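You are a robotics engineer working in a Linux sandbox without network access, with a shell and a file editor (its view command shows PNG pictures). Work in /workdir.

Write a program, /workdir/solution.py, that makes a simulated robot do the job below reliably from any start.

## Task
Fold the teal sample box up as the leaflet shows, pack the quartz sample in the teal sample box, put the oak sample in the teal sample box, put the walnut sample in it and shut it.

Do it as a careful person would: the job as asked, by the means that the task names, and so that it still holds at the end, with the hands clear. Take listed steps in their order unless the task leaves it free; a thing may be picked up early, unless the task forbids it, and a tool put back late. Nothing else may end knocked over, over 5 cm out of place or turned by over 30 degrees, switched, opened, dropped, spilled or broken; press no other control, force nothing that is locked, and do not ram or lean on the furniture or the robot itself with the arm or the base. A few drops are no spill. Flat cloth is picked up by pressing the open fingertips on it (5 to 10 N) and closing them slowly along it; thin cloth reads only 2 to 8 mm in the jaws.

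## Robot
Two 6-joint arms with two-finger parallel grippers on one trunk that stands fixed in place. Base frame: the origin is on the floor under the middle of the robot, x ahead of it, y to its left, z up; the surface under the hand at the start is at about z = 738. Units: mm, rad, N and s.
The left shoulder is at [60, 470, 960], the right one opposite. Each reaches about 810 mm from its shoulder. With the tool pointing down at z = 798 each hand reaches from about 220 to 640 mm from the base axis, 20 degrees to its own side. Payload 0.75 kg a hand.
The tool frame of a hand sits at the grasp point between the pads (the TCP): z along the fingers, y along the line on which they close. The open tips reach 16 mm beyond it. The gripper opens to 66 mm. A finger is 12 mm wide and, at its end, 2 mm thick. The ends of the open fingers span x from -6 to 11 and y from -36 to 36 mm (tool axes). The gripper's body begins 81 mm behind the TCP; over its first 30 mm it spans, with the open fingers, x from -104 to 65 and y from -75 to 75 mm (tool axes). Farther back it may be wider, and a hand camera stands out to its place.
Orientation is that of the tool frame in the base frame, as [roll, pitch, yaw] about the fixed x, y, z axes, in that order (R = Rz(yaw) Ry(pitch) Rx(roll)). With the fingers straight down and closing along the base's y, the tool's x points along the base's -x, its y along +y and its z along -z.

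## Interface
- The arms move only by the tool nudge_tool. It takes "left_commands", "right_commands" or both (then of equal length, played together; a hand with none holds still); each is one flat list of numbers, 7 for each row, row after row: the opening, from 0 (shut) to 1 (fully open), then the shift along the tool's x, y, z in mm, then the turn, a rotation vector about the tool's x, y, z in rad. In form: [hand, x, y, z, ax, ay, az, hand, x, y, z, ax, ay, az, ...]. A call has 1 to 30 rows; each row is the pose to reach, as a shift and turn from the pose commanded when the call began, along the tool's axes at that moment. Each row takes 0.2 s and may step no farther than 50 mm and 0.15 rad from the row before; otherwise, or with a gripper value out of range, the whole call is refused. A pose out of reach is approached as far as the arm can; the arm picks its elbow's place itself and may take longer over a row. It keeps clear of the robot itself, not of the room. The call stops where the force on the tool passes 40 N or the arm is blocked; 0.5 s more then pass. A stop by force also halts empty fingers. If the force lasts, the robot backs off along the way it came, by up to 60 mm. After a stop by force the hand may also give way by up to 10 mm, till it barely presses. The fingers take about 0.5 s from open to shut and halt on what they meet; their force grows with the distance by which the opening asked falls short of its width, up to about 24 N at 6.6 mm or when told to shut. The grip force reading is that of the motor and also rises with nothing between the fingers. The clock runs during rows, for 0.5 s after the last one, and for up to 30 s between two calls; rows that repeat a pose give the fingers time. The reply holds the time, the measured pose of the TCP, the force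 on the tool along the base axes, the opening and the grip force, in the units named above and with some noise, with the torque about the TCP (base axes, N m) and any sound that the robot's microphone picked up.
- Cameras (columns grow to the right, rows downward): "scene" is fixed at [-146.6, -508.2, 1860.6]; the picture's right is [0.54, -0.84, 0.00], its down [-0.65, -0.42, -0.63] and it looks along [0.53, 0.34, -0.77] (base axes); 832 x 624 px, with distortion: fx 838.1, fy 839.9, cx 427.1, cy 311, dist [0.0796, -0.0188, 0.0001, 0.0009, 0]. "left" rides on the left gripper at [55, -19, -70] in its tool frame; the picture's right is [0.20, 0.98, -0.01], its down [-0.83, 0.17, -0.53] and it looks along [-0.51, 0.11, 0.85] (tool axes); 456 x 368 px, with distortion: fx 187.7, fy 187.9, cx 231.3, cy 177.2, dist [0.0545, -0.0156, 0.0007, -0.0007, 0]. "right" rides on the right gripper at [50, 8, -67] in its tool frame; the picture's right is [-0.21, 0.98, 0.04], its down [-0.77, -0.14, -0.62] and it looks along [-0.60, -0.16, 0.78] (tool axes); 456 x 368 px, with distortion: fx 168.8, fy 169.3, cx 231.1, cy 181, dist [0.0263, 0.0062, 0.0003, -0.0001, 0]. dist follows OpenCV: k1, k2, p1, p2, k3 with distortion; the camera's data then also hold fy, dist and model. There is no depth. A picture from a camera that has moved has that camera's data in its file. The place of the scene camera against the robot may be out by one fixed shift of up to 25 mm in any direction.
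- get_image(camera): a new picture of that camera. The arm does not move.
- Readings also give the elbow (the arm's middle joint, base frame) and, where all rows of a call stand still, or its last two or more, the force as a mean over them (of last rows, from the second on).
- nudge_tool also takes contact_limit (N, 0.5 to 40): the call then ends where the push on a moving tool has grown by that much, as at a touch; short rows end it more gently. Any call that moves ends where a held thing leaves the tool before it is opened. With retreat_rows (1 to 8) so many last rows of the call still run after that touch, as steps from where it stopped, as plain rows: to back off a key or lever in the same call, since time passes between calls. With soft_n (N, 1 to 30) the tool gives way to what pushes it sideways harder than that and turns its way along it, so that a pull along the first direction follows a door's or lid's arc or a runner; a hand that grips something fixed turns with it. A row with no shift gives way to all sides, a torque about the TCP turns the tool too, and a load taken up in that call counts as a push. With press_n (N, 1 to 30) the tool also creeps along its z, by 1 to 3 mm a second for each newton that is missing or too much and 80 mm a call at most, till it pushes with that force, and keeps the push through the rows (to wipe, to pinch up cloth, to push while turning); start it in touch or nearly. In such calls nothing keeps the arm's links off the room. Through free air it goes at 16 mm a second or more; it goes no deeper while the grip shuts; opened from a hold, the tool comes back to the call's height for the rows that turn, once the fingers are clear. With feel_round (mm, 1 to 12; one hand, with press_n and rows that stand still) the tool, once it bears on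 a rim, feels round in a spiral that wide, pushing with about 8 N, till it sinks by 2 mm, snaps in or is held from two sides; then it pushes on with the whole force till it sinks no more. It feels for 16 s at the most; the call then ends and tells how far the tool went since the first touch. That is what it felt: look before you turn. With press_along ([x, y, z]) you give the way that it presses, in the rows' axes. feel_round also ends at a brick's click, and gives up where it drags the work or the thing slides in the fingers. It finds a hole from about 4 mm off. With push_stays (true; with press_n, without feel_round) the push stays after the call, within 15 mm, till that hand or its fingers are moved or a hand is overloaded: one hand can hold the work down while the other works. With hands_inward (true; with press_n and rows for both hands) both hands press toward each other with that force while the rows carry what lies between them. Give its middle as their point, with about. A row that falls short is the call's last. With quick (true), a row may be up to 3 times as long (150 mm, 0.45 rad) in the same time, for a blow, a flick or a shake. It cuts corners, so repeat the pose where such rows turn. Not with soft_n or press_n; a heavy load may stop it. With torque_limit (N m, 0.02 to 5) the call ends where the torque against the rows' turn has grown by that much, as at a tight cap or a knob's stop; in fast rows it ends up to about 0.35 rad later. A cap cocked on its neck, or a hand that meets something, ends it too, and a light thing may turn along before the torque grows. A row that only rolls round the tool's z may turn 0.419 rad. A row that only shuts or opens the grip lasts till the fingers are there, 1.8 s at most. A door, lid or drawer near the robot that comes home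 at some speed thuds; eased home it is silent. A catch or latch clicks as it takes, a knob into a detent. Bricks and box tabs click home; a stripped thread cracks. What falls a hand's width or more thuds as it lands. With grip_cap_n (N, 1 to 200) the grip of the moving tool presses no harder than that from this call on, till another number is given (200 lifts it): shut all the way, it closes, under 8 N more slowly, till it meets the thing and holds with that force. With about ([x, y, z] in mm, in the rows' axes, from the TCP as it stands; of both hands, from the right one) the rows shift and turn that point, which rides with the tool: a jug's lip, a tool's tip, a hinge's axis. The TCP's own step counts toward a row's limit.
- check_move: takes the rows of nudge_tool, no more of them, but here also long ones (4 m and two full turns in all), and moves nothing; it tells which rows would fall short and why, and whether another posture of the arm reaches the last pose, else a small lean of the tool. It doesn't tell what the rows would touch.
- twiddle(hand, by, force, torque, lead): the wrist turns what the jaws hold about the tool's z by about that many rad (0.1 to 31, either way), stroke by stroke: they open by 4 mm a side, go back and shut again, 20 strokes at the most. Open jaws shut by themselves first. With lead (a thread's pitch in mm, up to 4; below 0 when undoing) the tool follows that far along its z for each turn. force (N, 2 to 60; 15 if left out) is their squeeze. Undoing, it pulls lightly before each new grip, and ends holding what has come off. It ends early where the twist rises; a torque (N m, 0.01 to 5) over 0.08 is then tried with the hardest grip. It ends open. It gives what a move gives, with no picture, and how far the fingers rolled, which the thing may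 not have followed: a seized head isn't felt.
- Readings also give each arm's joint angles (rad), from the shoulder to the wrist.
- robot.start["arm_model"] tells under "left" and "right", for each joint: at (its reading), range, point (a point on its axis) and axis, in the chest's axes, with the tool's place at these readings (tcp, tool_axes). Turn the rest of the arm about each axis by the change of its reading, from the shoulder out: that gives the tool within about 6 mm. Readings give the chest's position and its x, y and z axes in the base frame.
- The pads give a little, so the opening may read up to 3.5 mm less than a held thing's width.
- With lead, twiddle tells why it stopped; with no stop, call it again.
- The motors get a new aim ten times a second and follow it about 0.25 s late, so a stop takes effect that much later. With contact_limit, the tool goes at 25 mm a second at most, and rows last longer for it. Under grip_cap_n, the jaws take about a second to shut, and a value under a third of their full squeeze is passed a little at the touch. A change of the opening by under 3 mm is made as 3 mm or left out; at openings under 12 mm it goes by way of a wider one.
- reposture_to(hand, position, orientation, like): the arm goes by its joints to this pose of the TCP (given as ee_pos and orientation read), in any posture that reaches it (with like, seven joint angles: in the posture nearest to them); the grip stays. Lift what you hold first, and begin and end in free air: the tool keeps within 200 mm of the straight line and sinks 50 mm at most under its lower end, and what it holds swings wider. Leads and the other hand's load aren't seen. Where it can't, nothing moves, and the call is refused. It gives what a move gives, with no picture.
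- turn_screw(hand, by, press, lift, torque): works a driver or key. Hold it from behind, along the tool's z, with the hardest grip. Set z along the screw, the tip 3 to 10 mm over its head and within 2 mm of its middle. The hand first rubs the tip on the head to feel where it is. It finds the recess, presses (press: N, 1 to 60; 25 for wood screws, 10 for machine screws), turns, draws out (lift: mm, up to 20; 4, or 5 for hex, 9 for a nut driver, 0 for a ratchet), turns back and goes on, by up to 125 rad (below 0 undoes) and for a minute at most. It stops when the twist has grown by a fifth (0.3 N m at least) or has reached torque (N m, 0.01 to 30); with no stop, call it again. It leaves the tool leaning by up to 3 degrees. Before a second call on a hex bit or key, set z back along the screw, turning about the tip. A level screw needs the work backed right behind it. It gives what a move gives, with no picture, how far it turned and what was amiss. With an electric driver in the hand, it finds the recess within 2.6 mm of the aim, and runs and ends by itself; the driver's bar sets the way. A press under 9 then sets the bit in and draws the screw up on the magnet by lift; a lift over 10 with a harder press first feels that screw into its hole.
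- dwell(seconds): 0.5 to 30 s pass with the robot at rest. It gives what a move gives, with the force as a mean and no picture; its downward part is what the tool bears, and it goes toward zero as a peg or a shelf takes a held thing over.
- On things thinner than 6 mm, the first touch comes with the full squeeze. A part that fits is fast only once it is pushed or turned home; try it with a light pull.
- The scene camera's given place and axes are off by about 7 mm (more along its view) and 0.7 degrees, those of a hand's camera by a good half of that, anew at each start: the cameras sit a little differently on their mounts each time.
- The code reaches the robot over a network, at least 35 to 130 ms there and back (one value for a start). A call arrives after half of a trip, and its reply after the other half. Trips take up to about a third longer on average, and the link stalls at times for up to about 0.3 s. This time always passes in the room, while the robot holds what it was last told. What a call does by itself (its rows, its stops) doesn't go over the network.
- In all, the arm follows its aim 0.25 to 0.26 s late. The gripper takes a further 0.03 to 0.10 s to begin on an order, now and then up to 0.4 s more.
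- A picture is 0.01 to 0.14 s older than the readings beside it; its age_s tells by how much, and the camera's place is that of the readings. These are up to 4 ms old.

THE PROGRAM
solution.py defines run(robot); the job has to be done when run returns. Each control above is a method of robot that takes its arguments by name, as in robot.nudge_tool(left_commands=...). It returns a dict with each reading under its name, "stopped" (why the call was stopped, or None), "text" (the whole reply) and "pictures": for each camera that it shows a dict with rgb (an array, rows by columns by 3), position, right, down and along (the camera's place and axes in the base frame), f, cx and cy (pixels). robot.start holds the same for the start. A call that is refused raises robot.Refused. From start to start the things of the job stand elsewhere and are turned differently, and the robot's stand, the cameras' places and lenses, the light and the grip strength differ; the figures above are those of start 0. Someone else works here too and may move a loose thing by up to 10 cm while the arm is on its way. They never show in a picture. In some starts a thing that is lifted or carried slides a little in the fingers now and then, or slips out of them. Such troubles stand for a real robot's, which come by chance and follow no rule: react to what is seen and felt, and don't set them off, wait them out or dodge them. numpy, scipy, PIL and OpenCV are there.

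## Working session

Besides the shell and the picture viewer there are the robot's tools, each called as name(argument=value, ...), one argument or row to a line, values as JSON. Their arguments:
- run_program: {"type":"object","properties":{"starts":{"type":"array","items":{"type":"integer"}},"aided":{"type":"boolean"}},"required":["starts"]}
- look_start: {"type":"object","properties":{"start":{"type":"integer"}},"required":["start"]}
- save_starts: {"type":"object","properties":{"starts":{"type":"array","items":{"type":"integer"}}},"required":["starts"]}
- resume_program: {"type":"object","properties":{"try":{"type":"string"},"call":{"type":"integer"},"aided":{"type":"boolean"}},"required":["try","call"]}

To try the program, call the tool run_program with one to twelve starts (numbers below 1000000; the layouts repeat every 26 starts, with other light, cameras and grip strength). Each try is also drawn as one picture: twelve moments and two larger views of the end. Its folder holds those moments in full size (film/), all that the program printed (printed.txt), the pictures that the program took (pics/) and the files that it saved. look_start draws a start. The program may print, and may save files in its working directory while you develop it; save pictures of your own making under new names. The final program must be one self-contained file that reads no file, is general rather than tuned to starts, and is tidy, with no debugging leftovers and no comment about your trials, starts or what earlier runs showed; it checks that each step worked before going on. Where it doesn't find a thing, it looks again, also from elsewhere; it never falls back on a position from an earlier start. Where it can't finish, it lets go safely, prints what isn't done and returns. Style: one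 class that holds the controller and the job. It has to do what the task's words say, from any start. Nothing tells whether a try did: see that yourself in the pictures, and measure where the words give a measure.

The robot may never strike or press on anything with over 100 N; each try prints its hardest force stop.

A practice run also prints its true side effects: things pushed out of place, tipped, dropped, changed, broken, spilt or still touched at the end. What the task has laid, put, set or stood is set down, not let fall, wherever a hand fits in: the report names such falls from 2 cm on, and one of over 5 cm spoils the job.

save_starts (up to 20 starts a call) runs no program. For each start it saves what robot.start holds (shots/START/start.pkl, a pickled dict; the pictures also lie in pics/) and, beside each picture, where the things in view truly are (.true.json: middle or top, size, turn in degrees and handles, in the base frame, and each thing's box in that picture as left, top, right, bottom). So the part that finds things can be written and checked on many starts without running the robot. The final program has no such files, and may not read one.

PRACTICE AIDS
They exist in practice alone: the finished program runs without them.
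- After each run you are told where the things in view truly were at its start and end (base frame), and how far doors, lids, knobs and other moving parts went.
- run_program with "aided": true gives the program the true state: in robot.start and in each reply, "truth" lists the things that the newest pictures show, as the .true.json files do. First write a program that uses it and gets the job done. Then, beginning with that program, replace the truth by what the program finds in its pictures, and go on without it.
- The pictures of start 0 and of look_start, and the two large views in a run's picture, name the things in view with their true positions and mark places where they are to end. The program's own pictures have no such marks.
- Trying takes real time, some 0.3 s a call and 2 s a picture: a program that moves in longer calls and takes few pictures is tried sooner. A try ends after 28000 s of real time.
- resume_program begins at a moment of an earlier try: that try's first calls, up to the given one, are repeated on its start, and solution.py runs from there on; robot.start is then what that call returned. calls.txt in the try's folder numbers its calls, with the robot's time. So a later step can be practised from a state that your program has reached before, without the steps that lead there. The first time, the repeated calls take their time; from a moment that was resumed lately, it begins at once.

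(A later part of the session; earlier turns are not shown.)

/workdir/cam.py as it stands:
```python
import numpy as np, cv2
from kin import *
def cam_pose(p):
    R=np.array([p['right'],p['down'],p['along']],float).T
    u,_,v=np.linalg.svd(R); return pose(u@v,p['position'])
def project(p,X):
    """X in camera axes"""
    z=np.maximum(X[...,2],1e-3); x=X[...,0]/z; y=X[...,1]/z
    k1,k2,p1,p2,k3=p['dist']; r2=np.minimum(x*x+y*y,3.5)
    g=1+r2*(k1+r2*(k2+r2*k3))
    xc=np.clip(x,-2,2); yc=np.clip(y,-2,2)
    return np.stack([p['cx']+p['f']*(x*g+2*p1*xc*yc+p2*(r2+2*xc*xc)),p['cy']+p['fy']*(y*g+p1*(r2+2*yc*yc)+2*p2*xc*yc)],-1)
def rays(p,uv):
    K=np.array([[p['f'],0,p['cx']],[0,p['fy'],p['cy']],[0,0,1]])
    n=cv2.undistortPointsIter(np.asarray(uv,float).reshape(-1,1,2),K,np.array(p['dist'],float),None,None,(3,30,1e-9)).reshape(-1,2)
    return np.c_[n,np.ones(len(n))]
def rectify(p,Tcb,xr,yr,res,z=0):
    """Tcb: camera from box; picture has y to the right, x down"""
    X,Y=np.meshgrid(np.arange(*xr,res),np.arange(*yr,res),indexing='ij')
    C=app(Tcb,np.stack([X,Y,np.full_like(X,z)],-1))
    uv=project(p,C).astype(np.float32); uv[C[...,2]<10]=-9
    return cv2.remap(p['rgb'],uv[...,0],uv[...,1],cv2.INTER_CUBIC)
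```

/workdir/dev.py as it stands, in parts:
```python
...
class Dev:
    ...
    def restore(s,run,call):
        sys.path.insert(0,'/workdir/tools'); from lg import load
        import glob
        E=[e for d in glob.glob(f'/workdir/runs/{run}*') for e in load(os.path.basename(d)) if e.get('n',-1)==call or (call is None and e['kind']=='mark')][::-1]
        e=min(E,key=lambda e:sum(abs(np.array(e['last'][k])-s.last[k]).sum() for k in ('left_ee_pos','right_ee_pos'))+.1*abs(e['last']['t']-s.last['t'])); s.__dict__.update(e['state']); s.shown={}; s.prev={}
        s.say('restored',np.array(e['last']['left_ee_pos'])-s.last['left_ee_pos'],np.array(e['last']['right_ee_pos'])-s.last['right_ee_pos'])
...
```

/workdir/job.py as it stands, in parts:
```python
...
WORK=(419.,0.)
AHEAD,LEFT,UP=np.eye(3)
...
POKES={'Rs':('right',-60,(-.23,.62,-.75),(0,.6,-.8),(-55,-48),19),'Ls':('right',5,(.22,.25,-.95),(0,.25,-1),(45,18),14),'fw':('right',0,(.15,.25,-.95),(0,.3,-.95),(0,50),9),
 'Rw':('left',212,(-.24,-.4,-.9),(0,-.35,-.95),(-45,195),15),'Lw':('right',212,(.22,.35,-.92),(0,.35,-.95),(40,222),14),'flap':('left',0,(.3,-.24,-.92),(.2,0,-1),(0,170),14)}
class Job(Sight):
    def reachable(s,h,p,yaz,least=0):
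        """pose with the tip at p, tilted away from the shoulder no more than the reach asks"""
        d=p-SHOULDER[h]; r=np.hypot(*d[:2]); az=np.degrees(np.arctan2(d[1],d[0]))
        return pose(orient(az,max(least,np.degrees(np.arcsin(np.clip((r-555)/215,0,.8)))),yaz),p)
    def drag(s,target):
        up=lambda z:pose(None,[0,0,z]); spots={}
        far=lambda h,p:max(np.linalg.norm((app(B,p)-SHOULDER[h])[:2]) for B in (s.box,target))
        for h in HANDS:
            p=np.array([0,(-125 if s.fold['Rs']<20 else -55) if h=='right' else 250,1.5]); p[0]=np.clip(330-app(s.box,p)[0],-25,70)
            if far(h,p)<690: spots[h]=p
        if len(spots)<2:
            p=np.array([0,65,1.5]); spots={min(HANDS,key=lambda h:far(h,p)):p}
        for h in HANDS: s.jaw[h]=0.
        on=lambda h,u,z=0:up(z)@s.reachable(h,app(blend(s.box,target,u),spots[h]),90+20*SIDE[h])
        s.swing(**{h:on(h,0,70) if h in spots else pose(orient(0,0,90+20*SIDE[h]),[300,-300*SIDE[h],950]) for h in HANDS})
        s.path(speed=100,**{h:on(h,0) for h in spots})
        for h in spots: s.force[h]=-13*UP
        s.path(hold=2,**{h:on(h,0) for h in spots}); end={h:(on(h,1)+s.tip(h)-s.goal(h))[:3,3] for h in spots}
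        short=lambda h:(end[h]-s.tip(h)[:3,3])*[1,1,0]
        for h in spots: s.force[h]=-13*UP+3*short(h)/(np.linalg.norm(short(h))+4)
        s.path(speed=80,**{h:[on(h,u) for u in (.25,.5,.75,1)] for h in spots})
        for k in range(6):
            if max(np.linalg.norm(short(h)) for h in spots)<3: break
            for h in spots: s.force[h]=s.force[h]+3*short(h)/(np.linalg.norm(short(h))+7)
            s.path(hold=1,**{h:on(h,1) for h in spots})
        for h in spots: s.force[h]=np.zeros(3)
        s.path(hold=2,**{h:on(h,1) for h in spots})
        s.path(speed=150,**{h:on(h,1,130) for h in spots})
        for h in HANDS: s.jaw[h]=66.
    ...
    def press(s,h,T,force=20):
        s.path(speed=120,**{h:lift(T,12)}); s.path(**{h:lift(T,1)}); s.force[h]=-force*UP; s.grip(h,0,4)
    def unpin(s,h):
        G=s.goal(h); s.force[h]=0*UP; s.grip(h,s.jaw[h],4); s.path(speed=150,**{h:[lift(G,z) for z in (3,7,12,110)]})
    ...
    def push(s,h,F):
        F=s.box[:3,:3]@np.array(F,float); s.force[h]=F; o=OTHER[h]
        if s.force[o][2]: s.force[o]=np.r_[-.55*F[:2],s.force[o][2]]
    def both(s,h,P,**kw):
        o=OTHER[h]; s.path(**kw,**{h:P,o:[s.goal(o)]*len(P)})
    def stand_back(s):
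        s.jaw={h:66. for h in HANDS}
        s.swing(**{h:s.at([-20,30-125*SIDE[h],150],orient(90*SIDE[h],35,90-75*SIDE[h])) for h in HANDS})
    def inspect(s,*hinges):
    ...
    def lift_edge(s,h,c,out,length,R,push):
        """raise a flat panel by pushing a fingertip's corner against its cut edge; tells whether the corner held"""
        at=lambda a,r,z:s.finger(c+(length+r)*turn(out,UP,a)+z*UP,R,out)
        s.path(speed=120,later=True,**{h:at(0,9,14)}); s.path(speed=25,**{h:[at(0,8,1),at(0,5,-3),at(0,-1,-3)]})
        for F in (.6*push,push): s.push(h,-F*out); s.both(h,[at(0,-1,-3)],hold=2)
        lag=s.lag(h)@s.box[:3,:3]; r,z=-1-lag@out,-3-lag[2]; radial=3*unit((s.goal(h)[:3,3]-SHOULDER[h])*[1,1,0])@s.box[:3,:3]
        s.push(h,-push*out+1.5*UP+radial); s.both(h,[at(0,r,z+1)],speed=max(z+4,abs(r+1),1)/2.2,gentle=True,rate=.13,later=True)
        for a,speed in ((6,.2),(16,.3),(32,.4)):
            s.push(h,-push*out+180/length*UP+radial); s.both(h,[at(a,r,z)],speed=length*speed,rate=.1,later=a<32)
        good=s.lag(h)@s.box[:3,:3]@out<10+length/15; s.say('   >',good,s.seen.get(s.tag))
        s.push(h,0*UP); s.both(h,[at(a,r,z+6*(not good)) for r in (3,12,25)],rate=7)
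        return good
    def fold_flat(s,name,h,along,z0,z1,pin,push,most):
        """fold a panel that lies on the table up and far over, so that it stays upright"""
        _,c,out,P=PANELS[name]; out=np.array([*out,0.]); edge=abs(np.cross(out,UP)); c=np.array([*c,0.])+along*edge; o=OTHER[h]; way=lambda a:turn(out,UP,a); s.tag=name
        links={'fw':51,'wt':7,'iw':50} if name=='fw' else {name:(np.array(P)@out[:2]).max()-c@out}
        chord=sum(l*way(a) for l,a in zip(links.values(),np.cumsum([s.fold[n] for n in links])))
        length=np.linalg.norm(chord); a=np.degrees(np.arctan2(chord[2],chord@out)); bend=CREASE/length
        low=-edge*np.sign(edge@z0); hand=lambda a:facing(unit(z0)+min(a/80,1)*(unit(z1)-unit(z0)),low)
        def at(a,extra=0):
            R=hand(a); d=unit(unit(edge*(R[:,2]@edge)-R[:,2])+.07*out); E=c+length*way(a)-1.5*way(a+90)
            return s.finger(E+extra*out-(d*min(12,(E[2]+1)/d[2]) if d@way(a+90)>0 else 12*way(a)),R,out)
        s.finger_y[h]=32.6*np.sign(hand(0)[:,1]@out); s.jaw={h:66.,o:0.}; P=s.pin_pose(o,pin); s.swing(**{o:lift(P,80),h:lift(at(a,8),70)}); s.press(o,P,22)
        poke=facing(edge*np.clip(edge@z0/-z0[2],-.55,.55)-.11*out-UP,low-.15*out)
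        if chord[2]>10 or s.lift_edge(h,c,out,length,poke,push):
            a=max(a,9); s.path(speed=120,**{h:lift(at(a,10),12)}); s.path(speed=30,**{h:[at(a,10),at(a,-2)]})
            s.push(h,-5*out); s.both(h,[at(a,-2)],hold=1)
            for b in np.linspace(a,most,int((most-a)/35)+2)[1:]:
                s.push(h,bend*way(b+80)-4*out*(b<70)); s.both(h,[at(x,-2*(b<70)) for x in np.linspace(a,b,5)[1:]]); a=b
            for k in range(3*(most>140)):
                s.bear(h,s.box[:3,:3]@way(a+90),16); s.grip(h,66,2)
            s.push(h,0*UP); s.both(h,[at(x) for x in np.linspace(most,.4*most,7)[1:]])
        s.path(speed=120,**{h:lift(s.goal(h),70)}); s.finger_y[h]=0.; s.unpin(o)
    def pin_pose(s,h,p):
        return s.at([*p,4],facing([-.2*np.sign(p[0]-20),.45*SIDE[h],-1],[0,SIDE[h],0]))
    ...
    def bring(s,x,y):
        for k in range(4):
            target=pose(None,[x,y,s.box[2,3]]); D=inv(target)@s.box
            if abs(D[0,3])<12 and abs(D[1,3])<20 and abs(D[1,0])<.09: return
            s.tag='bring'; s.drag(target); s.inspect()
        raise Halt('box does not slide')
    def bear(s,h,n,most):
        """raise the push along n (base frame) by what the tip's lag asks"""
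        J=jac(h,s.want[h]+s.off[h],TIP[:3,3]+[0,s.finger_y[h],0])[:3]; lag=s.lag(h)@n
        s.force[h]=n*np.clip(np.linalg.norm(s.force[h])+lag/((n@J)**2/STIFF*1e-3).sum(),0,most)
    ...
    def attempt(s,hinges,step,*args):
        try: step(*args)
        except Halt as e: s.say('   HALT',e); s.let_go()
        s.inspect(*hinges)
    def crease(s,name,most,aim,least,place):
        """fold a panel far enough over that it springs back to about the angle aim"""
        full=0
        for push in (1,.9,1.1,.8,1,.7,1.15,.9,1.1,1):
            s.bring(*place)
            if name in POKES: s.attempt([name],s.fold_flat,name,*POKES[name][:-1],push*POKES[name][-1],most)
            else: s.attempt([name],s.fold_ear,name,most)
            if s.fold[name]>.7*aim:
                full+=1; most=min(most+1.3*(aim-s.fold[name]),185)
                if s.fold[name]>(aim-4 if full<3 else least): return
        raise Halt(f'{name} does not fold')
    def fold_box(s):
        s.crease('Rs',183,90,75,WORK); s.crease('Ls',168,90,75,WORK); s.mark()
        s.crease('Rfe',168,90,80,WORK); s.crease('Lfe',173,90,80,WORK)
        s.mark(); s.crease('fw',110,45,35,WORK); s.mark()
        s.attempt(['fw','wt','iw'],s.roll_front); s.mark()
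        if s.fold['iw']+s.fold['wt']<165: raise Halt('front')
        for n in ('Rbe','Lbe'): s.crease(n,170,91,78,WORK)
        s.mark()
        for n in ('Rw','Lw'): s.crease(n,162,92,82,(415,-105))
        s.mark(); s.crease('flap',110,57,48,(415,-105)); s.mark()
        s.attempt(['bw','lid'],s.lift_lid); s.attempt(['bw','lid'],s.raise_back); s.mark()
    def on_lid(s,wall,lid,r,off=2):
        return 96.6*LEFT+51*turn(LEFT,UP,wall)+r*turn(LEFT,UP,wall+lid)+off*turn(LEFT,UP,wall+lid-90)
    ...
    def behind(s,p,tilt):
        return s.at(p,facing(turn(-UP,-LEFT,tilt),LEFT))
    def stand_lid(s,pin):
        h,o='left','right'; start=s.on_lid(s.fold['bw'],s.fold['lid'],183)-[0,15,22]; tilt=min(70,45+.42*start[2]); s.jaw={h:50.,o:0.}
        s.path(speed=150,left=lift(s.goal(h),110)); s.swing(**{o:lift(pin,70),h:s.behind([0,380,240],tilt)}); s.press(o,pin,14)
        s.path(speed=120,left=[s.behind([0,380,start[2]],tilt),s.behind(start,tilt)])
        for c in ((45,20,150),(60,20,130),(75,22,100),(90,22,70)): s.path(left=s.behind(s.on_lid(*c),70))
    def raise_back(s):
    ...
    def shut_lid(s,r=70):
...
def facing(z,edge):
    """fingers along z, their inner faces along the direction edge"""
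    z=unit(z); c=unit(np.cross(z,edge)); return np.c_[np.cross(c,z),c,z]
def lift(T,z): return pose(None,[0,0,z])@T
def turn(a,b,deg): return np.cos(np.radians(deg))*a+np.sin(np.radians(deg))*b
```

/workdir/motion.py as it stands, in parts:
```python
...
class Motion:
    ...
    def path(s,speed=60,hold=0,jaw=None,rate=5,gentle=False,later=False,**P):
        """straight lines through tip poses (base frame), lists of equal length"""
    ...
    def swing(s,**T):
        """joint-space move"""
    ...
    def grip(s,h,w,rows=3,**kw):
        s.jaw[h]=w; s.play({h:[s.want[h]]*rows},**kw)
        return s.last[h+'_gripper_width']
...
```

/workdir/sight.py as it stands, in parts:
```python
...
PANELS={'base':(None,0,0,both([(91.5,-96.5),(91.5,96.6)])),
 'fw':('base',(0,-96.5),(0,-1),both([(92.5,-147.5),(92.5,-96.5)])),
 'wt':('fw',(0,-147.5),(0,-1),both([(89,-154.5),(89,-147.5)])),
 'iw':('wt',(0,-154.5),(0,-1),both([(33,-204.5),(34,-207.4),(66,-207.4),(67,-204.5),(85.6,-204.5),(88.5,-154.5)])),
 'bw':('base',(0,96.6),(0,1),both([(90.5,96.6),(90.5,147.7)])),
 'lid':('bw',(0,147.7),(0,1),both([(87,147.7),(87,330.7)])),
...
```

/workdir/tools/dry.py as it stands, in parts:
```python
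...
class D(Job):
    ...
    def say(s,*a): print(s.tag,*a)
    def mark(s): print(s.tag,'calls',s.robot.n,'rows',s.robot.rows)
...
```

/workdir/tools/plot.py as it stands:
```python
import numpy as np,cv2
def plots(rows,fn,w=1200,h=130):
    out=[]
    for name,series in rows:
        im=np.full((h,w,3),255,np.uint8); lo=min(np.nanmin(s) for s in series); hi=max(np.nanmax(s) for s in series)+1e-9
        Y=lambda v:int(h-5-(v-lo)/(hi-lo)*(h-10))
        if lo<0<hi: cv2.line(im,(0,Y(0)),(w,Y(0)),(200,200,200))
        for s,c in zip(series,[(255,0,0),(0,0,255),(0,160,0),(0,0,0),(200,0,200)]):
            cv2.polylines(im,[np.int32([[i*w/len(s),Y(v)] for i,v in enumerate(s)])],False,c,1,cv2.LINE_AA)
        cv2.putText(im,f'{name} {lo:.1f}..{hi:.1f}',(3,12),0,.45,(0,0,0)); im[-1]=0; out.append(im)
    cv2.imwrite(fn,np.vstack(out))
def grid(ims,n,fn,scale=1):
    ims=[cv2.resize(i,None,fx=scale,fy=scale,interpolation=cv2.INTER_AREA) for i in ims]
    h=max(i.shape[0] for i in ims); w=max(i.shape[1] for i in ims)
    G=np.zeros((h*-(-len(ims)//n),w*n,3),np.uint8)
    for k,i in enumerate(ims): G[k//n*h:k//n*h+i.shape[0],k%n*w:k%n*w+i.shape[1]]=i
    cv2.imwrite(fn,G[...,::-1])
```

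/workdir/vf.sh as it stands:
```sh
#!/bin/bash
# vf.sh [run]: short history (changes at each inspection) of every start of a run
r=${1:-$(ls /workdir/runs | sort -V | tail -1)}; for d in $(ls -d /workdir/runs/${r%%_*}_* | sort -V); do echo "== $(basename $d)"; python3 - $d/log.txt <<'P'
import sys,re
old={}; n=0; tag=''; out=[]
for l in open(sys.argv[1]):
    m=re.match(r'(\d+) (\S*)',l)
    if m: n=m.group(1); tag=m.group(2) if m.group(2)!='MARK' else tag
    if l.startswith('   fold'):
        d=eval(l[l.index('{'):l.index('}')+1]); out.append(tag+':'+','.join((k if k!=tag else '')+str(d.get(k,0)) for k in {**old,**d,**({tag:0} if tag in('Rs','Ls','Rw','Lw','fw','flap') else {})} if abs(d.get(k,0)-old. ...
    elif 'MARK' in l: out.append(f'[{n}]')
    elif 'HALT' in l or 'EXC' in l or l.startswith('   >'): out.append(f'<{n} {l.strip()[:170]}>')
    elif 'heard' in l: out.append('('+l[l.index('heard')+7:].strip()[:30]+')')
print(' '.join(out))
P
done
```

```bash
cd /workdir && ls runs/077_start37 runs/077_start37/film | head -40; awk '$1>=770' runs/077_start27/log.txt | grep -v fold | tail -22 | cut -c1-220; sed -n '/def shut_lid/,/^def facing/p' job_064.py; grep -v fold runs/064_start19/log.txt | awk '$1>=612' | cut -c1-200
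```

```text
runs/077_start37:
calls.txt
film
film.png
log.pkl
log.txt
pics
printed.txt
solution.py

runs/077_start37/film:
00_0s.png
01_45s.png
02_119s.png
03_178s.png
04_258s.png
05_348s.png
06_493s.png
07_543s.png
08_639s.png
09_740s.png
10_869s.png
11_929s.png
780 shut L(0 200 171.3|0 2 0|w50 F4 -6 -6) lid=6 bw=57
781 shut L(1 147 170.2|1 1 -2|w50 F3 -5 -5) bw=70
782 shut L(0 101 147.8|0 2 -1|w50 F2 -4 -3) lid=9 bw=84
783 shut L(4 77 115.1|4 5 -2|w50 F10 -17 -8) lid=18 bw=90
783 MARK
784 shut L(-2 57 108.1|-2 -1 -1|w50 F4 -10 -8) lid=37
785 shut L(-3 42 94.3|-3 -3 -3|w50 F-1 -1 -4) lid=55
786 shut L(-3 34 82.8|-3 -2 -3|w50 F4 -9 -6) lid=67
787 shut L(-3 32 84.6|-3 -4 -1|w50 F5 -10 -8) R(3 -85 50.5|3 -3 -3|w0 F2 2 -5) lid=65 flap=63 by=-2
788 shut L(-2 32 87.5|-2 -4 2|w50 F5 -10 -10) R(5 -88 48.9|5 -6 -3|w0 F3 4 -4) lid=62 flap=78 by=-4
789 shut L(-1 31 89.2|-1 -5 4|w50 F6 -11 -11) R(6 -91 47.7|6 -9 -3|w0 F1 4 -10) flap=92 bx=2
790 shut L(1 28 89.0|1 -4 12|w50 F6 -13 -23) R(7 -93 47.4|7 -11 -3|w0 F2 6 -9) Rbe=91 bx=4 by=-9
791 shut L(3 25 88.8|3 -4 20|w51 F11 -20 -30) R(9 -96 46.8|9 -14 -4|w0 F2 7 -9) flap=94 Rbe=93 by=-12
792 shut L(5 21 88.5|5 -6 28|w51 F11 -20 -35) R(9 -98 45.3|9 -16 -5|w0 F2 8 -5) flap=97 Lbe=97 Rbe=96 bx=7 by=-15
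793 shut L(7 21 94.2|2 0 6|w50 F-2 2 1) R(7 -88 48.1|7 -6 -3|w0 F1 5 -2) lid=59 flap=105 bw=88 Lbe=92 Rbe=90 by=-17
794 shut L(8 21 97.1|2 0 9|w50 F1 -1 -1) R(3 -109 90.0|3 1 0|w0 F-2 -2 6) lid=55 flap=58 bw=90
795 shut L(7 23 128.9|1 1 0|w50 F-6 9 3) R(3 -69 61.3|3 1 1|w0 F3 3 -7) lid=58 flap=73 bw=80 bx=10 by=-27
796 shut R(3 -68 51.6|3 2 1|w0 F5 4 -6) flap=81
800 shut R(3 -70 160.0|3 0 -1|w0 F-4 -3 3) flap=59 lid=41 by=-25
801 shut L(-16 140 160.6|4 -15 11|w66 F2 -3 -9) R(-15 -92 151.5|5 3 2|w66 F-1 0 -2) flap=91 lid=46 bw=8 bx=97 by=-67 bz=4 byaw=24 tilt=2
802 shut L(-20 156 150.4|0 1 0|w66 F2 -3 -8) R(-17 -96 150.5|3 -1 1|w66 F-1 0 -0) flap=56 lid=34 bx=110 by=-71 bz=0 byaw=27 tilt=0
805 MARK
    def shut_lid(s,r=70):
        h,o='left','right'; s.tag='shut'; horn=lambda lean,y,z:s.at([0,y,z],facing(turn(-UP,LEFT,lean),-AHEAD)); s.stand_lid(horn(60,-82,55)); s.mark()
        def lower(*angles):
            for a in angles:
                s.force[h]=s.box[:3,:3]@(-2*LEFT+3*turn(-LEFT,-UP,a)); s.path(speed=30,left=s.behind(s.on_lid(90,a,r),70-(a-22)*.35))
        lower(35,50,62); s.snap(o,'scene')
        s.force[o]=s.box[:3,:3]@[0,-3,-8]
        for lean in (48,36,24): s.path(speed=30,right=horn(lean,-82,48+lean/9))
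        s.snap(o,'scene'); lower(70,77,84); s.snap(o,'scene')
        s.force[o]=0*UP; s.grip(o,0,2); s.path(right=[horn(30,-88,62),horn(40,-110,90)]); lower(89)
        s.press(o,horn(40,-70,54),10); s.snap(o,'scene'); s.unpin(h); s.unpin(o); s.snap(h,o,'scene')
def facing(z,edge):
restored [-0.2 -0.2  0. ] [ 0.  -0.1  0. ]
613 MARK
614 shut L(-18 160 258.4|-1 2 -2|w50 F-4 4 3) R(-19 -92 151.0|0 0 1|w66 F-3 -4 5) by=-0
615 shut L(-3 338 233.0|1 0 1|w50 F-1 1 2) R(-14 -80 128.5|-1 0 0|w0 F1 0 -1)
616 shut L(0 380 240.4|0 0 0|w50 F-3 2 2) R(-1 -83 124.8|-1 -1 0|w0 F0 0 -1)
617 shut R(1 -83 66.9|1 -1 0|w0 F1 2 -3)
618 shut R(1 -82 57.3|1 0 1|w0 F1 0 1)
619 shut R(0 -83 53.1|0 -1 -3|w0 F1 1 -13)
621 shut L(-1 279 100.9|-1 -1 -1|w50 F2 -1 -1)
622 shut L(1 197 171.0|1 -1 0|w50 F-1 1 2) lid=6 bw=57
623 shut L(2 147 170.4|2 0 -1|w50 F3 -4 -2) bw=70
624 shut L(1 100 147.2|1 1 -2|w50 F2 -3 -2) lid=9 bw=84
625 shut L(6 77 115.2|6 4 -1|w50 F2 -5 -4) lid=18 bw=90
625 MARK
626 shut L(-2 56 107.1|-2 -2 -2|w50 F2 -6 -5) lid=37
627 shut L(-4 42 95.2|-4 -3 -2|w50 F3 -6 -5) lid=53
628 shut L(-4 32 82.3|-4 -3 -3|w50 F1 -4 -7) lid=66
631 shut L(-6 30 82.4|-6 -6 -3|w50 F-2 1 -4) R(3 -88 51.7|3 -6 -2|w0 F2 2 -8) flap=61 by=-3
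632 shut L(-5 30 85.4|-5 -6 0|w50 F-1 -1 -7) R(4 -90 50.5|4 -8 -1|w0 F-2 0 -9) lid=63 flap=75
633 shut L(-4 29 87.2|-4 -6 2|w50 F-1 -1 -9) R(5 -92 49.9|5 -10 -1|w0 F5 8 -17) flap=90 by=-6
636 shut L(-4 27 80.8|-4 -5 4|w50 F2 -5 -11) R(5 -91 49.6|5 -9 -1|w0 F5 7 -13) lid=67 flap=99
637 shut L(-4 24 71.7|-4 -5 3|w50 F1 -3 -10) flap=103 lid=75
638 shut L(-3 22 67.6|-3 -5 7|w50 F5 -8 -13) lid=79
641 shut R(6 -91 49.1|6 -9 -2|w0 F6 11 -4) bx=2
642 shut L(-6 21 59.6|-6 -6 -1|w50 F2 -3 -6) R(0 -110 91.4|0 0 1|w0 F-1 -2 8) lid=89 flap=90 bw=87 Rbe=89
643 shut L(-7 21 52.7|-7 -5 -2|w50 F4 -6 -4) R(0 -110 91.6|0 0 2|w0 F-1 -2 6) lid=94 flap=85
644 shut R(-1 -69 68.8|-1 1 3|w0 F8 8 -7)
645 shut R(0 -68 58.1|0 2 3|w0 F5 5 -8)
646 shut R(-4 -72 49.3|-4 -2 -6|w0 F3 2 -9)
649 shut L(-1 25 52.8|-1 -2 -1|w50 F5 -6 -2)
650 shut L(1 27 165.1|1 0 1|w50 F-3 4 3)
651 shut R(-4 -72 49.3|-4 -2 -6|w0 F3 2 0)
652 shut R(1 -70 165.8|1 0 1|w0 F-5 -6 3)
656 shut
656 MARK
```

```bash
cd /workdir
cat tools/top.py tools/top2.py tools/dry.py tools/off.py tools/lg.py
```

```text
from lg import *
from plot import *
from cam import *
P=pickle.load(open('/workdir/shots/poses.pkl','rb')); ims=[]
for k in map(int,sys.argv[1:]):
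    r=pickle.load(open(f'/workdir/shots/{k}/start.pkl','rb')); p=r['pictures']['scene']
    res=4; im=rectify(p,inv(cam_pose(p)),(0,1000),(-760,760),res,P[k][0][2])
    im=(255*(im/255)**.7).astype(np.uint8); f=lambda x,y:(int((y+760)/res),int(x/res))
    cv2.line(im,f(185,-600),f(185,600),(255,0,0),1)
    for y in (470,-470): cv2.circle(im,f(60,y),int(595/res),(0,0,255),1)
    cv2.rectangle(im,f(420-143,-207),f(420+143,373),(255,0,255),1)
    im=np.ascontiguousarray(im[::-1,::-1]); cv2.putText(im,str(k),(3,18),0,.6,(255,255,0),2); ims.append(im)
grid(ims,4,'/workdir/pics/a.png',1)
from lg import *
from plot import *
from cam import *
P=pickle.load(open('/workdir/shots/poses.pkl','rb')); ims=[]
for k in range(26):
    r=pickle.load(open(f'/workdir/shots/{k}/start.pkl','rb')); p=r['pictures']['scene']
    res=4; im=rectify(p,inv(cam_pose(p)),(150,850),(-500,600),res,P[k][0][2])
    im=(255*(im/255)**.7).astype(np.uint8); f=lambda x,y:(int((y+500)/res),int((x-150)/res))
    for x in (600,700): cv2.line(im,f(x,-600),f(x,600),(255,0,0),1)
    cv2.rectangle(im,f(415-143,-207),f(415+143,373),(255,0,255),1)
    im=np.ascontiguousarray(im[::-1,::-1]); cv2.putText(im,str(k),(3,168),0,.6,(255,255,0),2); ims.append(im)
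grid(ims,5,'/workdir/pics/a.png',1)
# dry.py: run solution-like steps against an ideal robot, to catch exceptions and reach problems
from off import *
import motion
from clr import clear
BEST={}
class Ideal:
    def __init__(s,start):
        s.start=start; s.r=dict(start); s.job=None
    def nudge_tool(s,**k):
        j=s.job; r=dict(s.r,text='',stopped=None)
        for h in HANDS:
            q=j.want[h]; T=fk(h,q); r[h+'_joint angles']=list(np.insert(q,2,0)); r[h+'_ee_pos']=list(T[:3,3]); r[h+'_orientation']=list(Rot.from_matrix(T[:3,:3]).as_euler('xyz')); r[h+'_gripper_width']=j.jaw[h]
        s.n=getattr(s,'n',0)+1; s.rows=getattr(s,'rows',0)+len(next(iter(k.values())))//7
        return r
class D(Job):
    seen={}
    def send(s,**k):
        for row in s.rows:
            c=clear(s,{h:ik(h,row[h][0] if h in row else s.cmd[h],s.want[h])[0] for h in HANDS}); BEST[s.tag]=min(BEST.get(s.tag,(999,)),(*c,getattr(s.robot,'n',0)))
        super().send(**k)
    def say(s,*a): print(s.tag,*a)
    def mark(s): print(s.tag,'calls',s.robot.n,'rows',s.robot.rows)
    def inspect(s,*hinges):
        s.stand_back()
        for n in hinges: s.fold[n]={'flap':57,'fw':50,'bw':25,'lid':3}.get(n,90)
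    def drag(s,target): super().drag(target); s.box=target
def make(k=0):
    R=Ideal(pickle.load(open(f'/workdir/shots/{k}/start.pkl','rb'))); s=R.job=D(R); s.fold={n:0. for n in PANELS}; s.box=pose(None,[*WORK,740]); s.floor=748; s.tag=''; return s
if __name__=='__main__':
    s=make(); s.stand_back(); s.fold_box(); s.attempt([],s.shut_lid); s.mark(); print(BEST)
from lg import *
from plot import *
from dev import *
class Fake:
    def __init__(s,start): s.start=start
def offline(run,cls=Sight,first=0,last=1e9):
    L=load(run); st=L[0]['r']
    if 'left' not in st.get('pictures',{}) or L[1]['n']>1: st=pickle.load(open(f"/workdir/shots/{glob.glob(f'/workdir/runs/{run}*')[0].split('start')[1]}/start.pkl",'rb'))
    s=cls(Fake(st)); V=[]
    for e in L[1:]:
        if e['n']>last: break
        s.last=e['last']; s.__dict__.update(e['state'])
        if e['kind']=='pic' and e['n']>=first: V.append(dict(s.view(e['cam'],e['r']['pictures'][e['cam']]),e=e))
    return s,V
import pickle,sys,glob
sys.path.insert(0,'/workdir')
def load(run):
    out=[]
    p=glob.glob(f'/workdir/runs/{run}*/log.pkl')[0] if not glob.glob(f'/workdir/runs/{run}/log.pkl') else f'/workdir/runs/{run}/log.pkl'
    with open(p,'rb') as f:
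        while True:
            try: out.append(pickle.load(f))
            except (EOFError,pickle.UnpicklingError): return out
```

```bash
cd /workdir/tools && python3 top.py 0 2 5 12 13 14 18 23 6 21 9 24
```

```text
(no output)
```

View /workdir/pics/a.png

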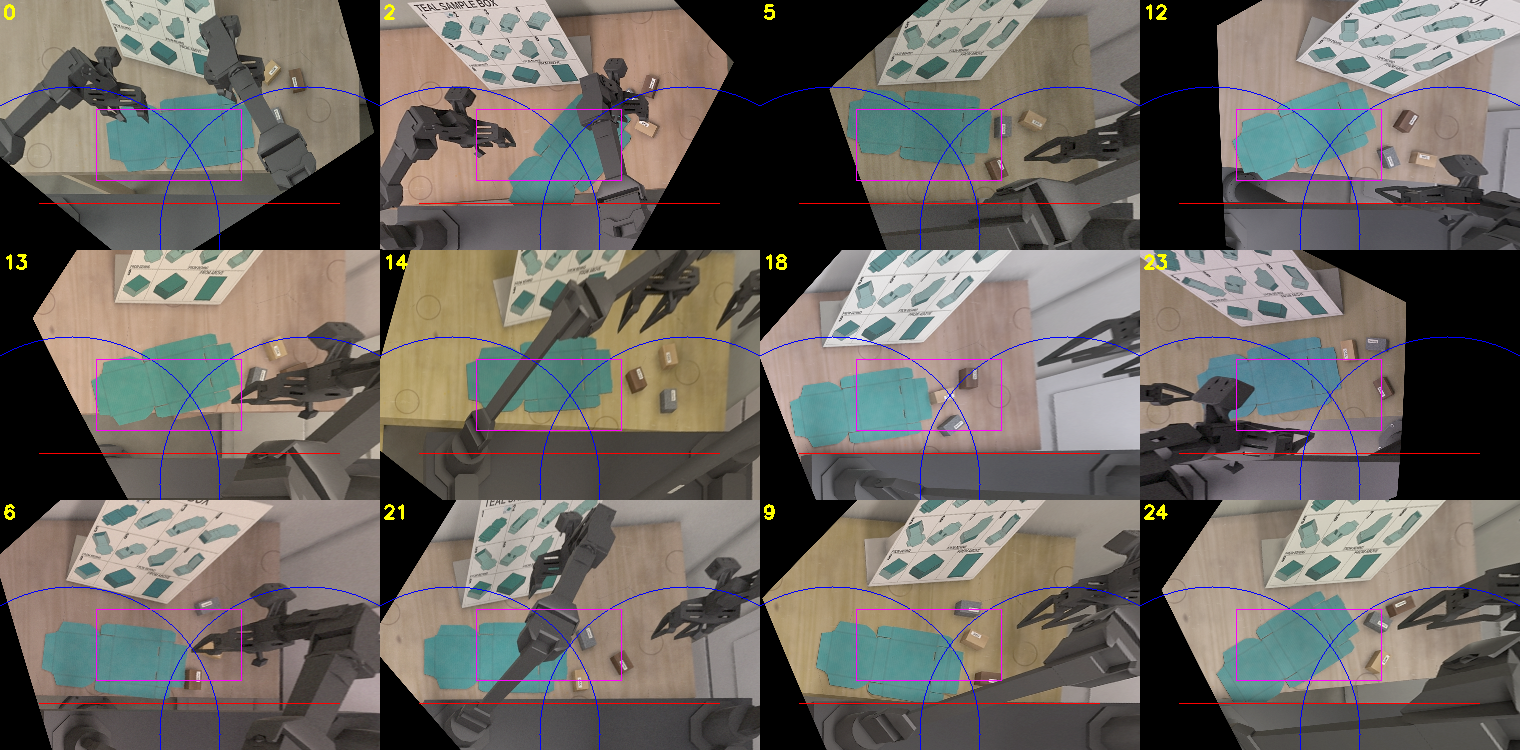

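```bash
cd /workdir && ./vf.sh 077 | cut -c1-1500 | head -4; cat tools/full.py
```

```text
== 077_start14
[59] <60 > False 1.2> Rs:0 <85 > True 45.0> Rs:85,Rfe-23,Rbe-23 Rs:91,Rfe-30,Rbe-32 <138 > True 0.5> Ls:0 <168 > True 10.7> Ls:0 bring: <206 > True 0.0> Ls:84,Lfe-16,Lbe-16 Ls:93,Lfe-41,Lbe-41 [258] Rfe:89 Lfe:Ls90,85 Lfe:92 [297] <297 > False 0.4> Lfe:92 <321 > True 22.0> fw:45,wt10 [336] (click, click) roll:fw90,wt95,iw84 [376] Rbe:91 Lbe:84 Lbe:94 [415] bring: <432 > False 0.3> Rw:0 <432 > False 0.1> Rw:0 <432 > False 0.1> Rw:0 <432 > False 0.7> Rw:0 <512 > True 31.5> Rw:97 <525 > True 0.2> <543 HALT stopped in row 4 (right hand): the force on the tool passed its limit at 40 N (the readings are from after the stop); the commanded pose is now the measured one> Lw:0 bring: <571 > True 1.6> Lw:0 <600 HALT stopped in row 3 (right hand): the arm was blocked (hand on something outside); the commanded pose is now the measured one> Lw:0 <609 > False 0.0> Lw:0 bring: <639 > True 0.0> <648 HALT stopped in row 4 (right hand): the force on the tool passed its limit at 40 N (the readings are from after the stop); the commanded pose is now the measured one> Lw:0 <657 > False 0.0> Lw:0 <682 HALT stopped in row 3 (right hand): the arm was blocked (hand on something outside); the commanded pose is now the measured one> Lw:0 bring: <711 > True 0.2> Lw:0 <741 > False 7.4> Lw:7 <759 > False 99.2> Lw:49 <9999 9999 EXC Halt('Lw does not fold') [('run', 7), ('fold_box', 175), ('crease', 166)]>
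== 077_start26
[48] <56 > False 10.6> Rs:11 <74 > True 50.9> Rs:83,Rfe-13,Rbe-13 Rs:90,Rfe-30,Rbe-32 <127 > True 39.9> Ls:85,Lfe-24,Lbe-24 Ls:93,Lfe-38,Lbe-38 [171] Rfe:89 Lfe:Ls90,85 Lfe:92 [210] <218 > False 0.1> fw:wt4,0 <234 > True 21.6> fw:wt11,45 [249] (click, click) roll:fw90,wt84,iw96 [289] Rbe:91 Lbe:83 Lbe:91 [328] bring: <353 > False 4.1> Rw:4 <371 > True 40.6> Rw:96 <401 > True 10.4> <402 HALT stopped in row 4 (right hand): the force on the tool passed its limit at 40 N (the readings are from after the stop); the commanded pose is now the measured one> Lw:0 bring: <430 > True 10.0> <431 HALT stopped in row 3 (right hand): the force on the tool passed its limit at 40 N (the readings are from after the stop); the commanded pose is now the measured one> Lw:0 <447 HALT stopped in row 3 (right hand): the arm was blocked (hand on something outside); the commanded pose is now the measured one> Lw:0 bring: <475 > True 10.3> <476 HALT stopped in row 3 (right hand): the force on the tool passed its limit at 40 N (the readings are from after the stop); the commanded pose is now the measured one> Lw:0 <485 > True 0.4> Lw:0 <485 > True 0.4> Lw:0 <552 HALT stopped in row 3 (right hand): the arm was blocked (hand on something outside); the commanded pose is now the measured one> Lw:0 bring: <579 > True 16.6> <580 HALT stopped in row 3 (right hand): the force on the tool passed its limit at 40 N (the readings are from after the stop); the commanded pose is now the measured one> Lw:3 bring: <608
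from off import *
# full.py run a b : full log lines of calls a..b
run=sys.argv[1]; a,b=map(int,sys.argv[2:4]); L=load(run); s,_=offline(run,Job,first=1e9,last=0); shown={}; prev={}
for e in L[1:]:
    if e['kind']!='move' or not a<=e['n']<=b: continue
    s.last=e['last']; s.__dict__.update(e['state']); out=f"{e['n']}"; I=inv(s.box)
    for h in HANDS:
        p=(I@s.tip(h))[:3,3]; g=(I@s.goal(h))[:3,3]; key=np.r_[p,g,s.last[h+'_gripper_width']]
        if h in prev and abs(key-prev[h]).max()<1: continue
        prev[h]=key; out+=' %s(%.0f %.0f %.0f|%.0f %.0f %.0f|w%.0f/%.0f g%.0f F%.0f %.0f %.0f)'%(h[0].upper(),*p,*(p-g),s.last[h+'_gripper_width'],s.jaw[h],s.last[h+'_grip_force'],*s.felt(h))
    for n,v in Dev.angles(s).items():
        if abs(v-shown.setdefault(n,v))>1.5: out+=f' {n}={v:.0f}'; shown[n]=v
    print(out.replace('-0 ','0 ').replace('-0|','0|'),e['last']['stopped'] or '')
```

```bash
cd /workdir/tools && python3 full.py 077_start26 397 405; python3 full.py 077_start26 427 432; python3 full.py 077_start14 139 146
```

```text
397 L(40 223 2|0 1 -3|w0/0 g25 F0 0 -26) R(-103 213 77|2 1 -1|w66/66 g0 F0 1 -3) 
398 R(-96 217 2|-1 0 -2|w66/66 g0 F0 -1 1) 
399 
400 R(-95 216 2|0 -1 -1|w66/66 g0 F15 3 -6) 
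401 R(-94 216 10|-5 -1 -14|w66/66 g0 F12 -7 21) Lw=10 
402 R(-97 209 5|14 -8 -33|w66/66 g0 F0 1 -3) Lw=1 stopped in row 4 (right hand): the force on the tool passed its limit at 40 N (the readings are from after the stop); the commanded pose is now the measured one
403 L(38 220 6|-2 -3 2|w24/25 g0 F3 -2 -10) R(-95 210 7|2 2 3|w66/66 g0 F-2 -3 2) 
404 L(40 222 141|1 -1 1|w25/25 g0 F-2 2 4) 
405 R(-96 210 137|2 1 -3|w66/66 g0 F-6 -11 13) 
427 L(39 224 3|-1 2 -2|w0/0 g24 F0 0 -29) R(-96 216 4|-1 -1 0|w66/66 g0 F2 4 -6) 
428 
429 R(-95 216 3|0 -1 -1|w66/66 g0 F16 8 -11) 
430 R(-94 215 10|-5 -2 -14|w66/66 g0 F12 -5 16) Lw=10 
431 R(-96 213 6|15 -4 -32|w66/66 g0 F0 1 -3) Lw=2 stopped in row 3 (right hand): the force on the tool passed its limit at 40 N (the readings are from after the stop); the commanded pose is now the measured one
432 L(38 221 6|-2 -3 2|w24/25 g0 F3 -1 -8) R(-95 213 6|0 1 0|w66/66 g0 F-2 -3 4) 
139 L(45 17 6|0 -1 1|w0/0 g25 F0 -1 -29) R(-123 11 40|1 1 -1|w66/66 g0 F-2 -4 6) 
140 R(-117 6 16|1 0 -1|w66/66 g0 F1 4 -12) 
141 R(-111 6 5|-5 1 -2|w66/66 g0 F1 -1 -0) 
142 
143 R(-71 -2 33|23 -7 7|w66/66 g0 F-3 -6 15) 
144 R(-59 -1 42|16 -6 4|w66/66 g0 F-1 -3 6) 
145 R(-34 -5 39|16 -10 0|w66/66 g0 F-2 -3 7) 
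146 R(-19 -3 31|13 -9 0|w66/66 g0 F0 -1 0) 
```

```bash
cd /workdir && cp job.py job_077.py && python3 - <<'E'
import re
s=open('job.py').read()
a=s.index("    def shut_lid"); b=s.index("def facing")
s=s[:a]+'''    def shut_lid(s,r=95):
        h,o='left','right'; s.tag='shut'; point=lambda p,lean=55:s.at(p,facing(turn(-UP,LEFT,lean),-AHEAD)); s.stand_lid(point([0,-82,55],60)); R=s.box[:3,:3]
        lid=lambda a:s.behind(s.on_lid(90,a,r),70-(a-22)*.35); way=lambda a:turn(LEFT,UP,90+a)
        flap=lambda a,f:point(s.on_lid(90,a,183,0)+24*way(a+f)+2.5*way(a+f-90)); f=s.fold['flap']
        for a in (35,47,58): s.force[h]=R@(-2*LEFT+2*way(a+90)); s.path(speed=40,left=lid(a))
        s.force[o]=0*UP; s.grip(o,0,2); s.path(right=[point([0,-90,60],60),point([0,-135,70])])
        s.path(speed=30,left=lid(71),right=point([0,-120,110]),hold=2); s.path(speed=30,right=flap(71,f-15))
        for b in np.linspace(f,106,4):
            s.force[o]=R@way(161+b)*(b-f)*.16; s.force[h]=R@(-(1.5+(b-f)*.06)*LEFT-(2+(b-f)*.05)*UP); s.path(speed=20,left=lid(71),right=flap(71,b))
        for k in range(3): s.bear(o,R@LEFT,12); s.grip(o,0,2)
        s.force[o]=s.force[o]-2*UP
        for a in (74,77,80): s.path(speed=20,left=lid(a),right=flap(a,104))
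        s.force[o]=0*UP; s.path(right=[flap(80,90),point([0,-115,70]),point([0,-110,110],40)])
        s.path(speed=20,left=lid(86)); s.path(right=[point([0,-70,100],40),point([0,-70,60],40)])
        s.force[h]=0*UP; s.path(speed=15,left=lid(84),right=point([0,-70,51],40)); s.unpin(h); s.unpin(o)
'''+s[b:]
s=s.replace("(75,22,100),(90,22,70)","(75,22,110),(90,22,95)")
s=s.replace('''    def pin_pose(s''','''    def prebend(s,name):
        """start a fold by pinning the panel flat and tipping the rest of the box up by the opposite side wall"""
        _,(x,_),(k,_),_=PANELS[name]; h,o='right','left'; s.tag='pre'+name
        P=s.at([x+6*k,50 if name[1]=='s' else 225,4],facing([0,-.45,-1],-LEFT))
        at=lambda a:s.at(91.5*k*AHEAD+183*turn(-k*AHEAD,UP,a)+28*turn(UP,k*AHEAD,a/2)-30*LEFT,facing(.4*LEFT-turn(UP,k*AHEAD,a/2),LEFT))
        s.jaw={h:50.,o:0.}; s.swing(**{o:lift(P,90),h:lift(at(0),70)}); s.press(o,P,20); s.path(speed=100,**{h:at(0)}); s.grip(h,0,1)
        s.force[h]=3*UP; s.path(**{h:[at(a) for a in (10,20,30,38)]}); s.force[h]=0*UP; s.path(**{h:[at(a) for a in (30,20,10,0)]})
        s.grip(h,50,1); s.path(speed=120,**{h:lift(at(0),70)}); s.unpin(o)
    def pin_pose(s''')
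s=s.replace('''s.path(speed=25,**{h:[at(0,8,1),at(0,5,-3),at(0,-1,-3)]})
        for F in (.6*push,push): s.push(h,-F*out); s.both(h,[at(0,-1,-3)],hold=2)
        lag=s.lag(h)@s.box[:3,:3]; r,z=-1-lag@out,-3-lag[2];''','''s.path(speed=25,**{h:[at(0,8,1),at(0,8,-11)]})
        z=-12-s.lag(h)[2]; s.say('   table',z+1)
        if z<-7: s.inset+=35; s.path(**{h:at(0,10,14)}); return False
        s.path(speed=25,**{h:[at(0,8,z+4),at(0,5,z),at(0,-1,z)]})
        for F in (.6*push,push): s.push(h,-F*out); s.both(h,[at(0,-1,z)],hold=2)
        lag=s.lag(h)@s.box[:3,:3]; r,z=-1-lag@out,z-lag[2];''')
s=s.replace("if chord[2]>10 or","if chord[2]>7 or")
s=s.replace("class Job(Sight):\n","class Job(Sight):\n    inset=0\n")
s=s.replace("s.fold['Rs']<20","s.fold['fw']<20")
s=s.replace('''            s.bring(*place)
            if name in POKES:''','''            flat=s.fold[name]<10; s.bring(place[0]+s.inset*(flat and name in('Ls','Lw')),place[1])
            if flat and name in('Rs','Rw','Lw'): s.attempt([name],s.prebend,name)
            elif name in POKES:''')
s=s.replace("s.crease('Rs',183,90,75,WORK); s.crease('Ls',168,90,75,WORK); s.mark()","s.crease('Ls',172,90,75,WORK); s.mark(); s.crease('Rs',185,90,75,WORK); s.mark()")
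s=s.replace('''s.swing(**{h:s.at([-20,30-125*SIDE[h],150],''','''s.swing(**{h:s.at([-20,30-125*SIDE[h],150+130*(h=='left' and s.fold['flap']>30)],''')
open('job.py','w').write(s)
E
cat > solution.py <<'E'
import sys; sys.path.insert(0,'/workdir')
from dev import *
@guarded
def run(s):
    s.restore('077',None); s.quiet=False
    s.attempt(['bw','lid','flap'],s.shut_lid); s.mark()
E
cd tools && sed -i "s/s.fold\[n\]={'flap':57/s.fold[n]=20 if s.tag[:3]=='pre' else {'flap':57/; s/    def say(s,\*a): print(s.tag,\*a)/    def say(s,*a): print(s.tag,*a)\n    def lag(s,h): return np.array([0,0,-9.])*(app(s.goal(h),[0,s.finger_y[h],0])[2]<733)/" dry.py && time python3 dry.py
```

```text
Ls    table -2.0
Ls    > True None
Ls calls 29 rows 213
Rs calls 64 rows 431
Lfe calls 84 rows 611
fw    table -2.0
fw    > True None
fw calls 105 rows 763
roll calls 148 rows 1041
Lbe calls 168 rows 1219
Lw calls 245 rows 1712
flap    table -2.0
flap    > True None
flap calls 266 rows 1847
bw calls 298 rows 2153
shut calls 336 rows 2379
{'': (175, 'rail', 'rail', 0), 'Ls': (16, 'fing', 'fing', 10), 'preRs': (125, 'rail', 'cam', 29), 'Rs': (20, 'cam', 'fing', 53), 'Rfe': (28, 'cam', 'rail', 68), 'Lfe': (15, 'cam', 'rail', 78), 'fw': (38, 'cam', 'fing', 99), 'roll': (12, 'fing', 'cam', 146), 'Rbe': (27, 'rail', 'cam', 152), 'Lbe': (18, 'rail', 'cam', 162), 'bring': (137, 'rail', 'rail', 168), 'preRw': (227, 'cam', 'cam', 187), 'Rw': (16, 'fing', 'cam', 199), 'preLw': (228, 'cam', 'cam', 210), 'Lw': (5, 'rail', 'd405', 243), 'flap': (29, 'fing', 'cam', 260), 'lift': (21, 'd405', 'wrist', 273), 'bw': (64, 'fing', 'rail', 291), 'shut': (57, 'fing', 'fing', 334)}
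real	0m4.062s
user	0m4.218s
sys	0m0.105s
```

resume_program(
  try="077_start37",
  call=464,
  aided=true,
)

```text
start 37: the program ran to its end; ended at 940 s after 41 calls; force stops 0; side effects: none; picture: runs/078_start37/film.png
truly, at the start (base frame, mm): teal sample box middle [414.0, 24.0, 746.0], turned 7.0 degrees; quartz sample middle [491.0, -227.0, 755.0], turned 35.0 degrees; teal sample box inside top [414.0, 26.0, 748.0], turned 7.0 degrees; oak sample middle [398.0, -386.0, 755.0], turned -1.0 degrees; walnut sample middle [335.0, -280.0, 755.0], turned 46.0 degrees; teal sample box left side middle [298.0, 10.0, 746.0], turned to 0.0 degrees (shut 90.0, open 0.0); teal sample box left front ear middle [313.0, -111.0, 746.0], turned to -0.0 degrees (shut 90.0, open 0.0); teal sample box left back ear middle [283.0, 131.0, 746.0], turned to 0.0 degrees (shut 90.0, open 0.0); teal sample box front wall middle [429.0, -97.0, 746.0], turned to -0.0 degrees (shut 90.0, open 0.0); teal sample box back wall middle [399.0, 146.0, 746.0], turned to -0.0 degrees (shut 90.0, open 0.0); teal sample box wall top middle [433.0, -126.0, 746.0], turned to -0.0 degrees (shut 90.0, open 0.0); teal sample box right side middle [531.0, 39.0, 746.0], turned to 0.0 degrees (shut 90.0, open 0.0); teal sample box inner wall middle [436.0, -154.0, 746.0], turned to 0.0 degrees (shut 90.0, open 0.0); teal sample box right front ear middle [546.0, -83.0, 746.0], turned to -0.0 degrees (shut 90.0, open 0.0); teal sample box right back ear middle [516.0, 160.0, 746.0], turned to 0.0 degrees (shut 90.0, open 0.0); teal sample box left lid wing middle [278.0, 252.0, 746.0], turned to 0.0 degrees (shut 90.0, open 0.0)
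truly, at the end (base frame, mm): teal sample box middle [421.0, -77.0, 746.0], turned 0.0 degrees; quartz sample middle [503.0, -218.0, 755.0], turned 2.0 degrees; teal sample box inside top [421.0, -76.0, 748.0], turned 0.0 degrees; oak sample middle [398.0, -386.0, 755.0], turned -1.0 degrees; walnut sample middle [335.0, -280.0, 755.0], turned 46.0 degrees; teal sample box lid flap middle [422.0, -14.0, 976.0], turned to 32.0 degrees (shut 90.0, open 0.0); teal sample box wall top middle [420.0, -171.0, 797.0], turned to 91.0 degrees (shut 90.0, open 0.0); teal sample box front wall middle [420.0, -174.0, 772.0], turned to 89.4 degrees (shut 90.0, open 0.0); teal sample box inner wall middle [420.0, -167.0, 772.0], turned to 88.1 degrees (shut 90.0, open 0.0); teal sample box lid middle [422.0, 27.0, 874.0], turned to 55.1 degrees (shut 90.0, open 0.0); teal sample box left lid wing middle [335.0, 7.0, 872.0], turned to 89.5 degrees (shut 90.0, open 0.0); teal sample box left side middle [330.0, -77.0, 772.0], turned to 89.9 degrees (shut 90.0, open 0.0); teal sample box right lid wing middle [507.0, 6.0, 872.0], turned to 96.2 degrees (shut 90.0, open 0.0); teal sample box right side middle [513.0, -78.0, 772.0], turned to 90.0 degrees (shut 90.0, open 0.0); teal sample box left back ear middle [359.0, 17.0, 772.0], turned to 89.5 degrees (shut 90.0, open 0.0); teal sample box back wall middle [422.0, 36.0, 766.0], turned to 50.7 degrees (shut 90.0, open 0.0)
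truly, parts that move: teal sample box left side turns from 90 (shut) to 0 (open) degrees: 0 at the start, 0 to 155.4 on the way, 89.9 at the end; teal sample box left front ear turns from 90 (shut) to 0 (open) degrees: -0 at the start, -60 to 170.1 on the way, 89.6 at the end; teal sample box left back ear turns from 90 (shut) to 0 (open) degrees: 0 at the start, -59.9 to 168 on the way, 89.5 at the end; teal sample box front wall turns from 90 (shut) to 0 (open) degrees: -0 at the start, -0 to 90.6 on the way, 89.4 at the end; teal sample box back wall turns from 90 (shut) to 0 (open) degrees: -0 at the start, -0.8 to 90.5 on the way, 50.7 at the end; teal sample box wall top turns from 90 (shut) to 0 (open) degrees: -0 at the start, -0 to 97.8 on the way, 91 at the end; teal sample box right side turns from 90 (shut) to 0 (open) degrees: 0 at the start, 0 to 157.6 on the way, 90 at the end; teal sample box inner wall turns from 90 (shut) to 0 (open) degrees: 0 at the start, -0.4 to 112.7 on the way, 88.1 at the end
```

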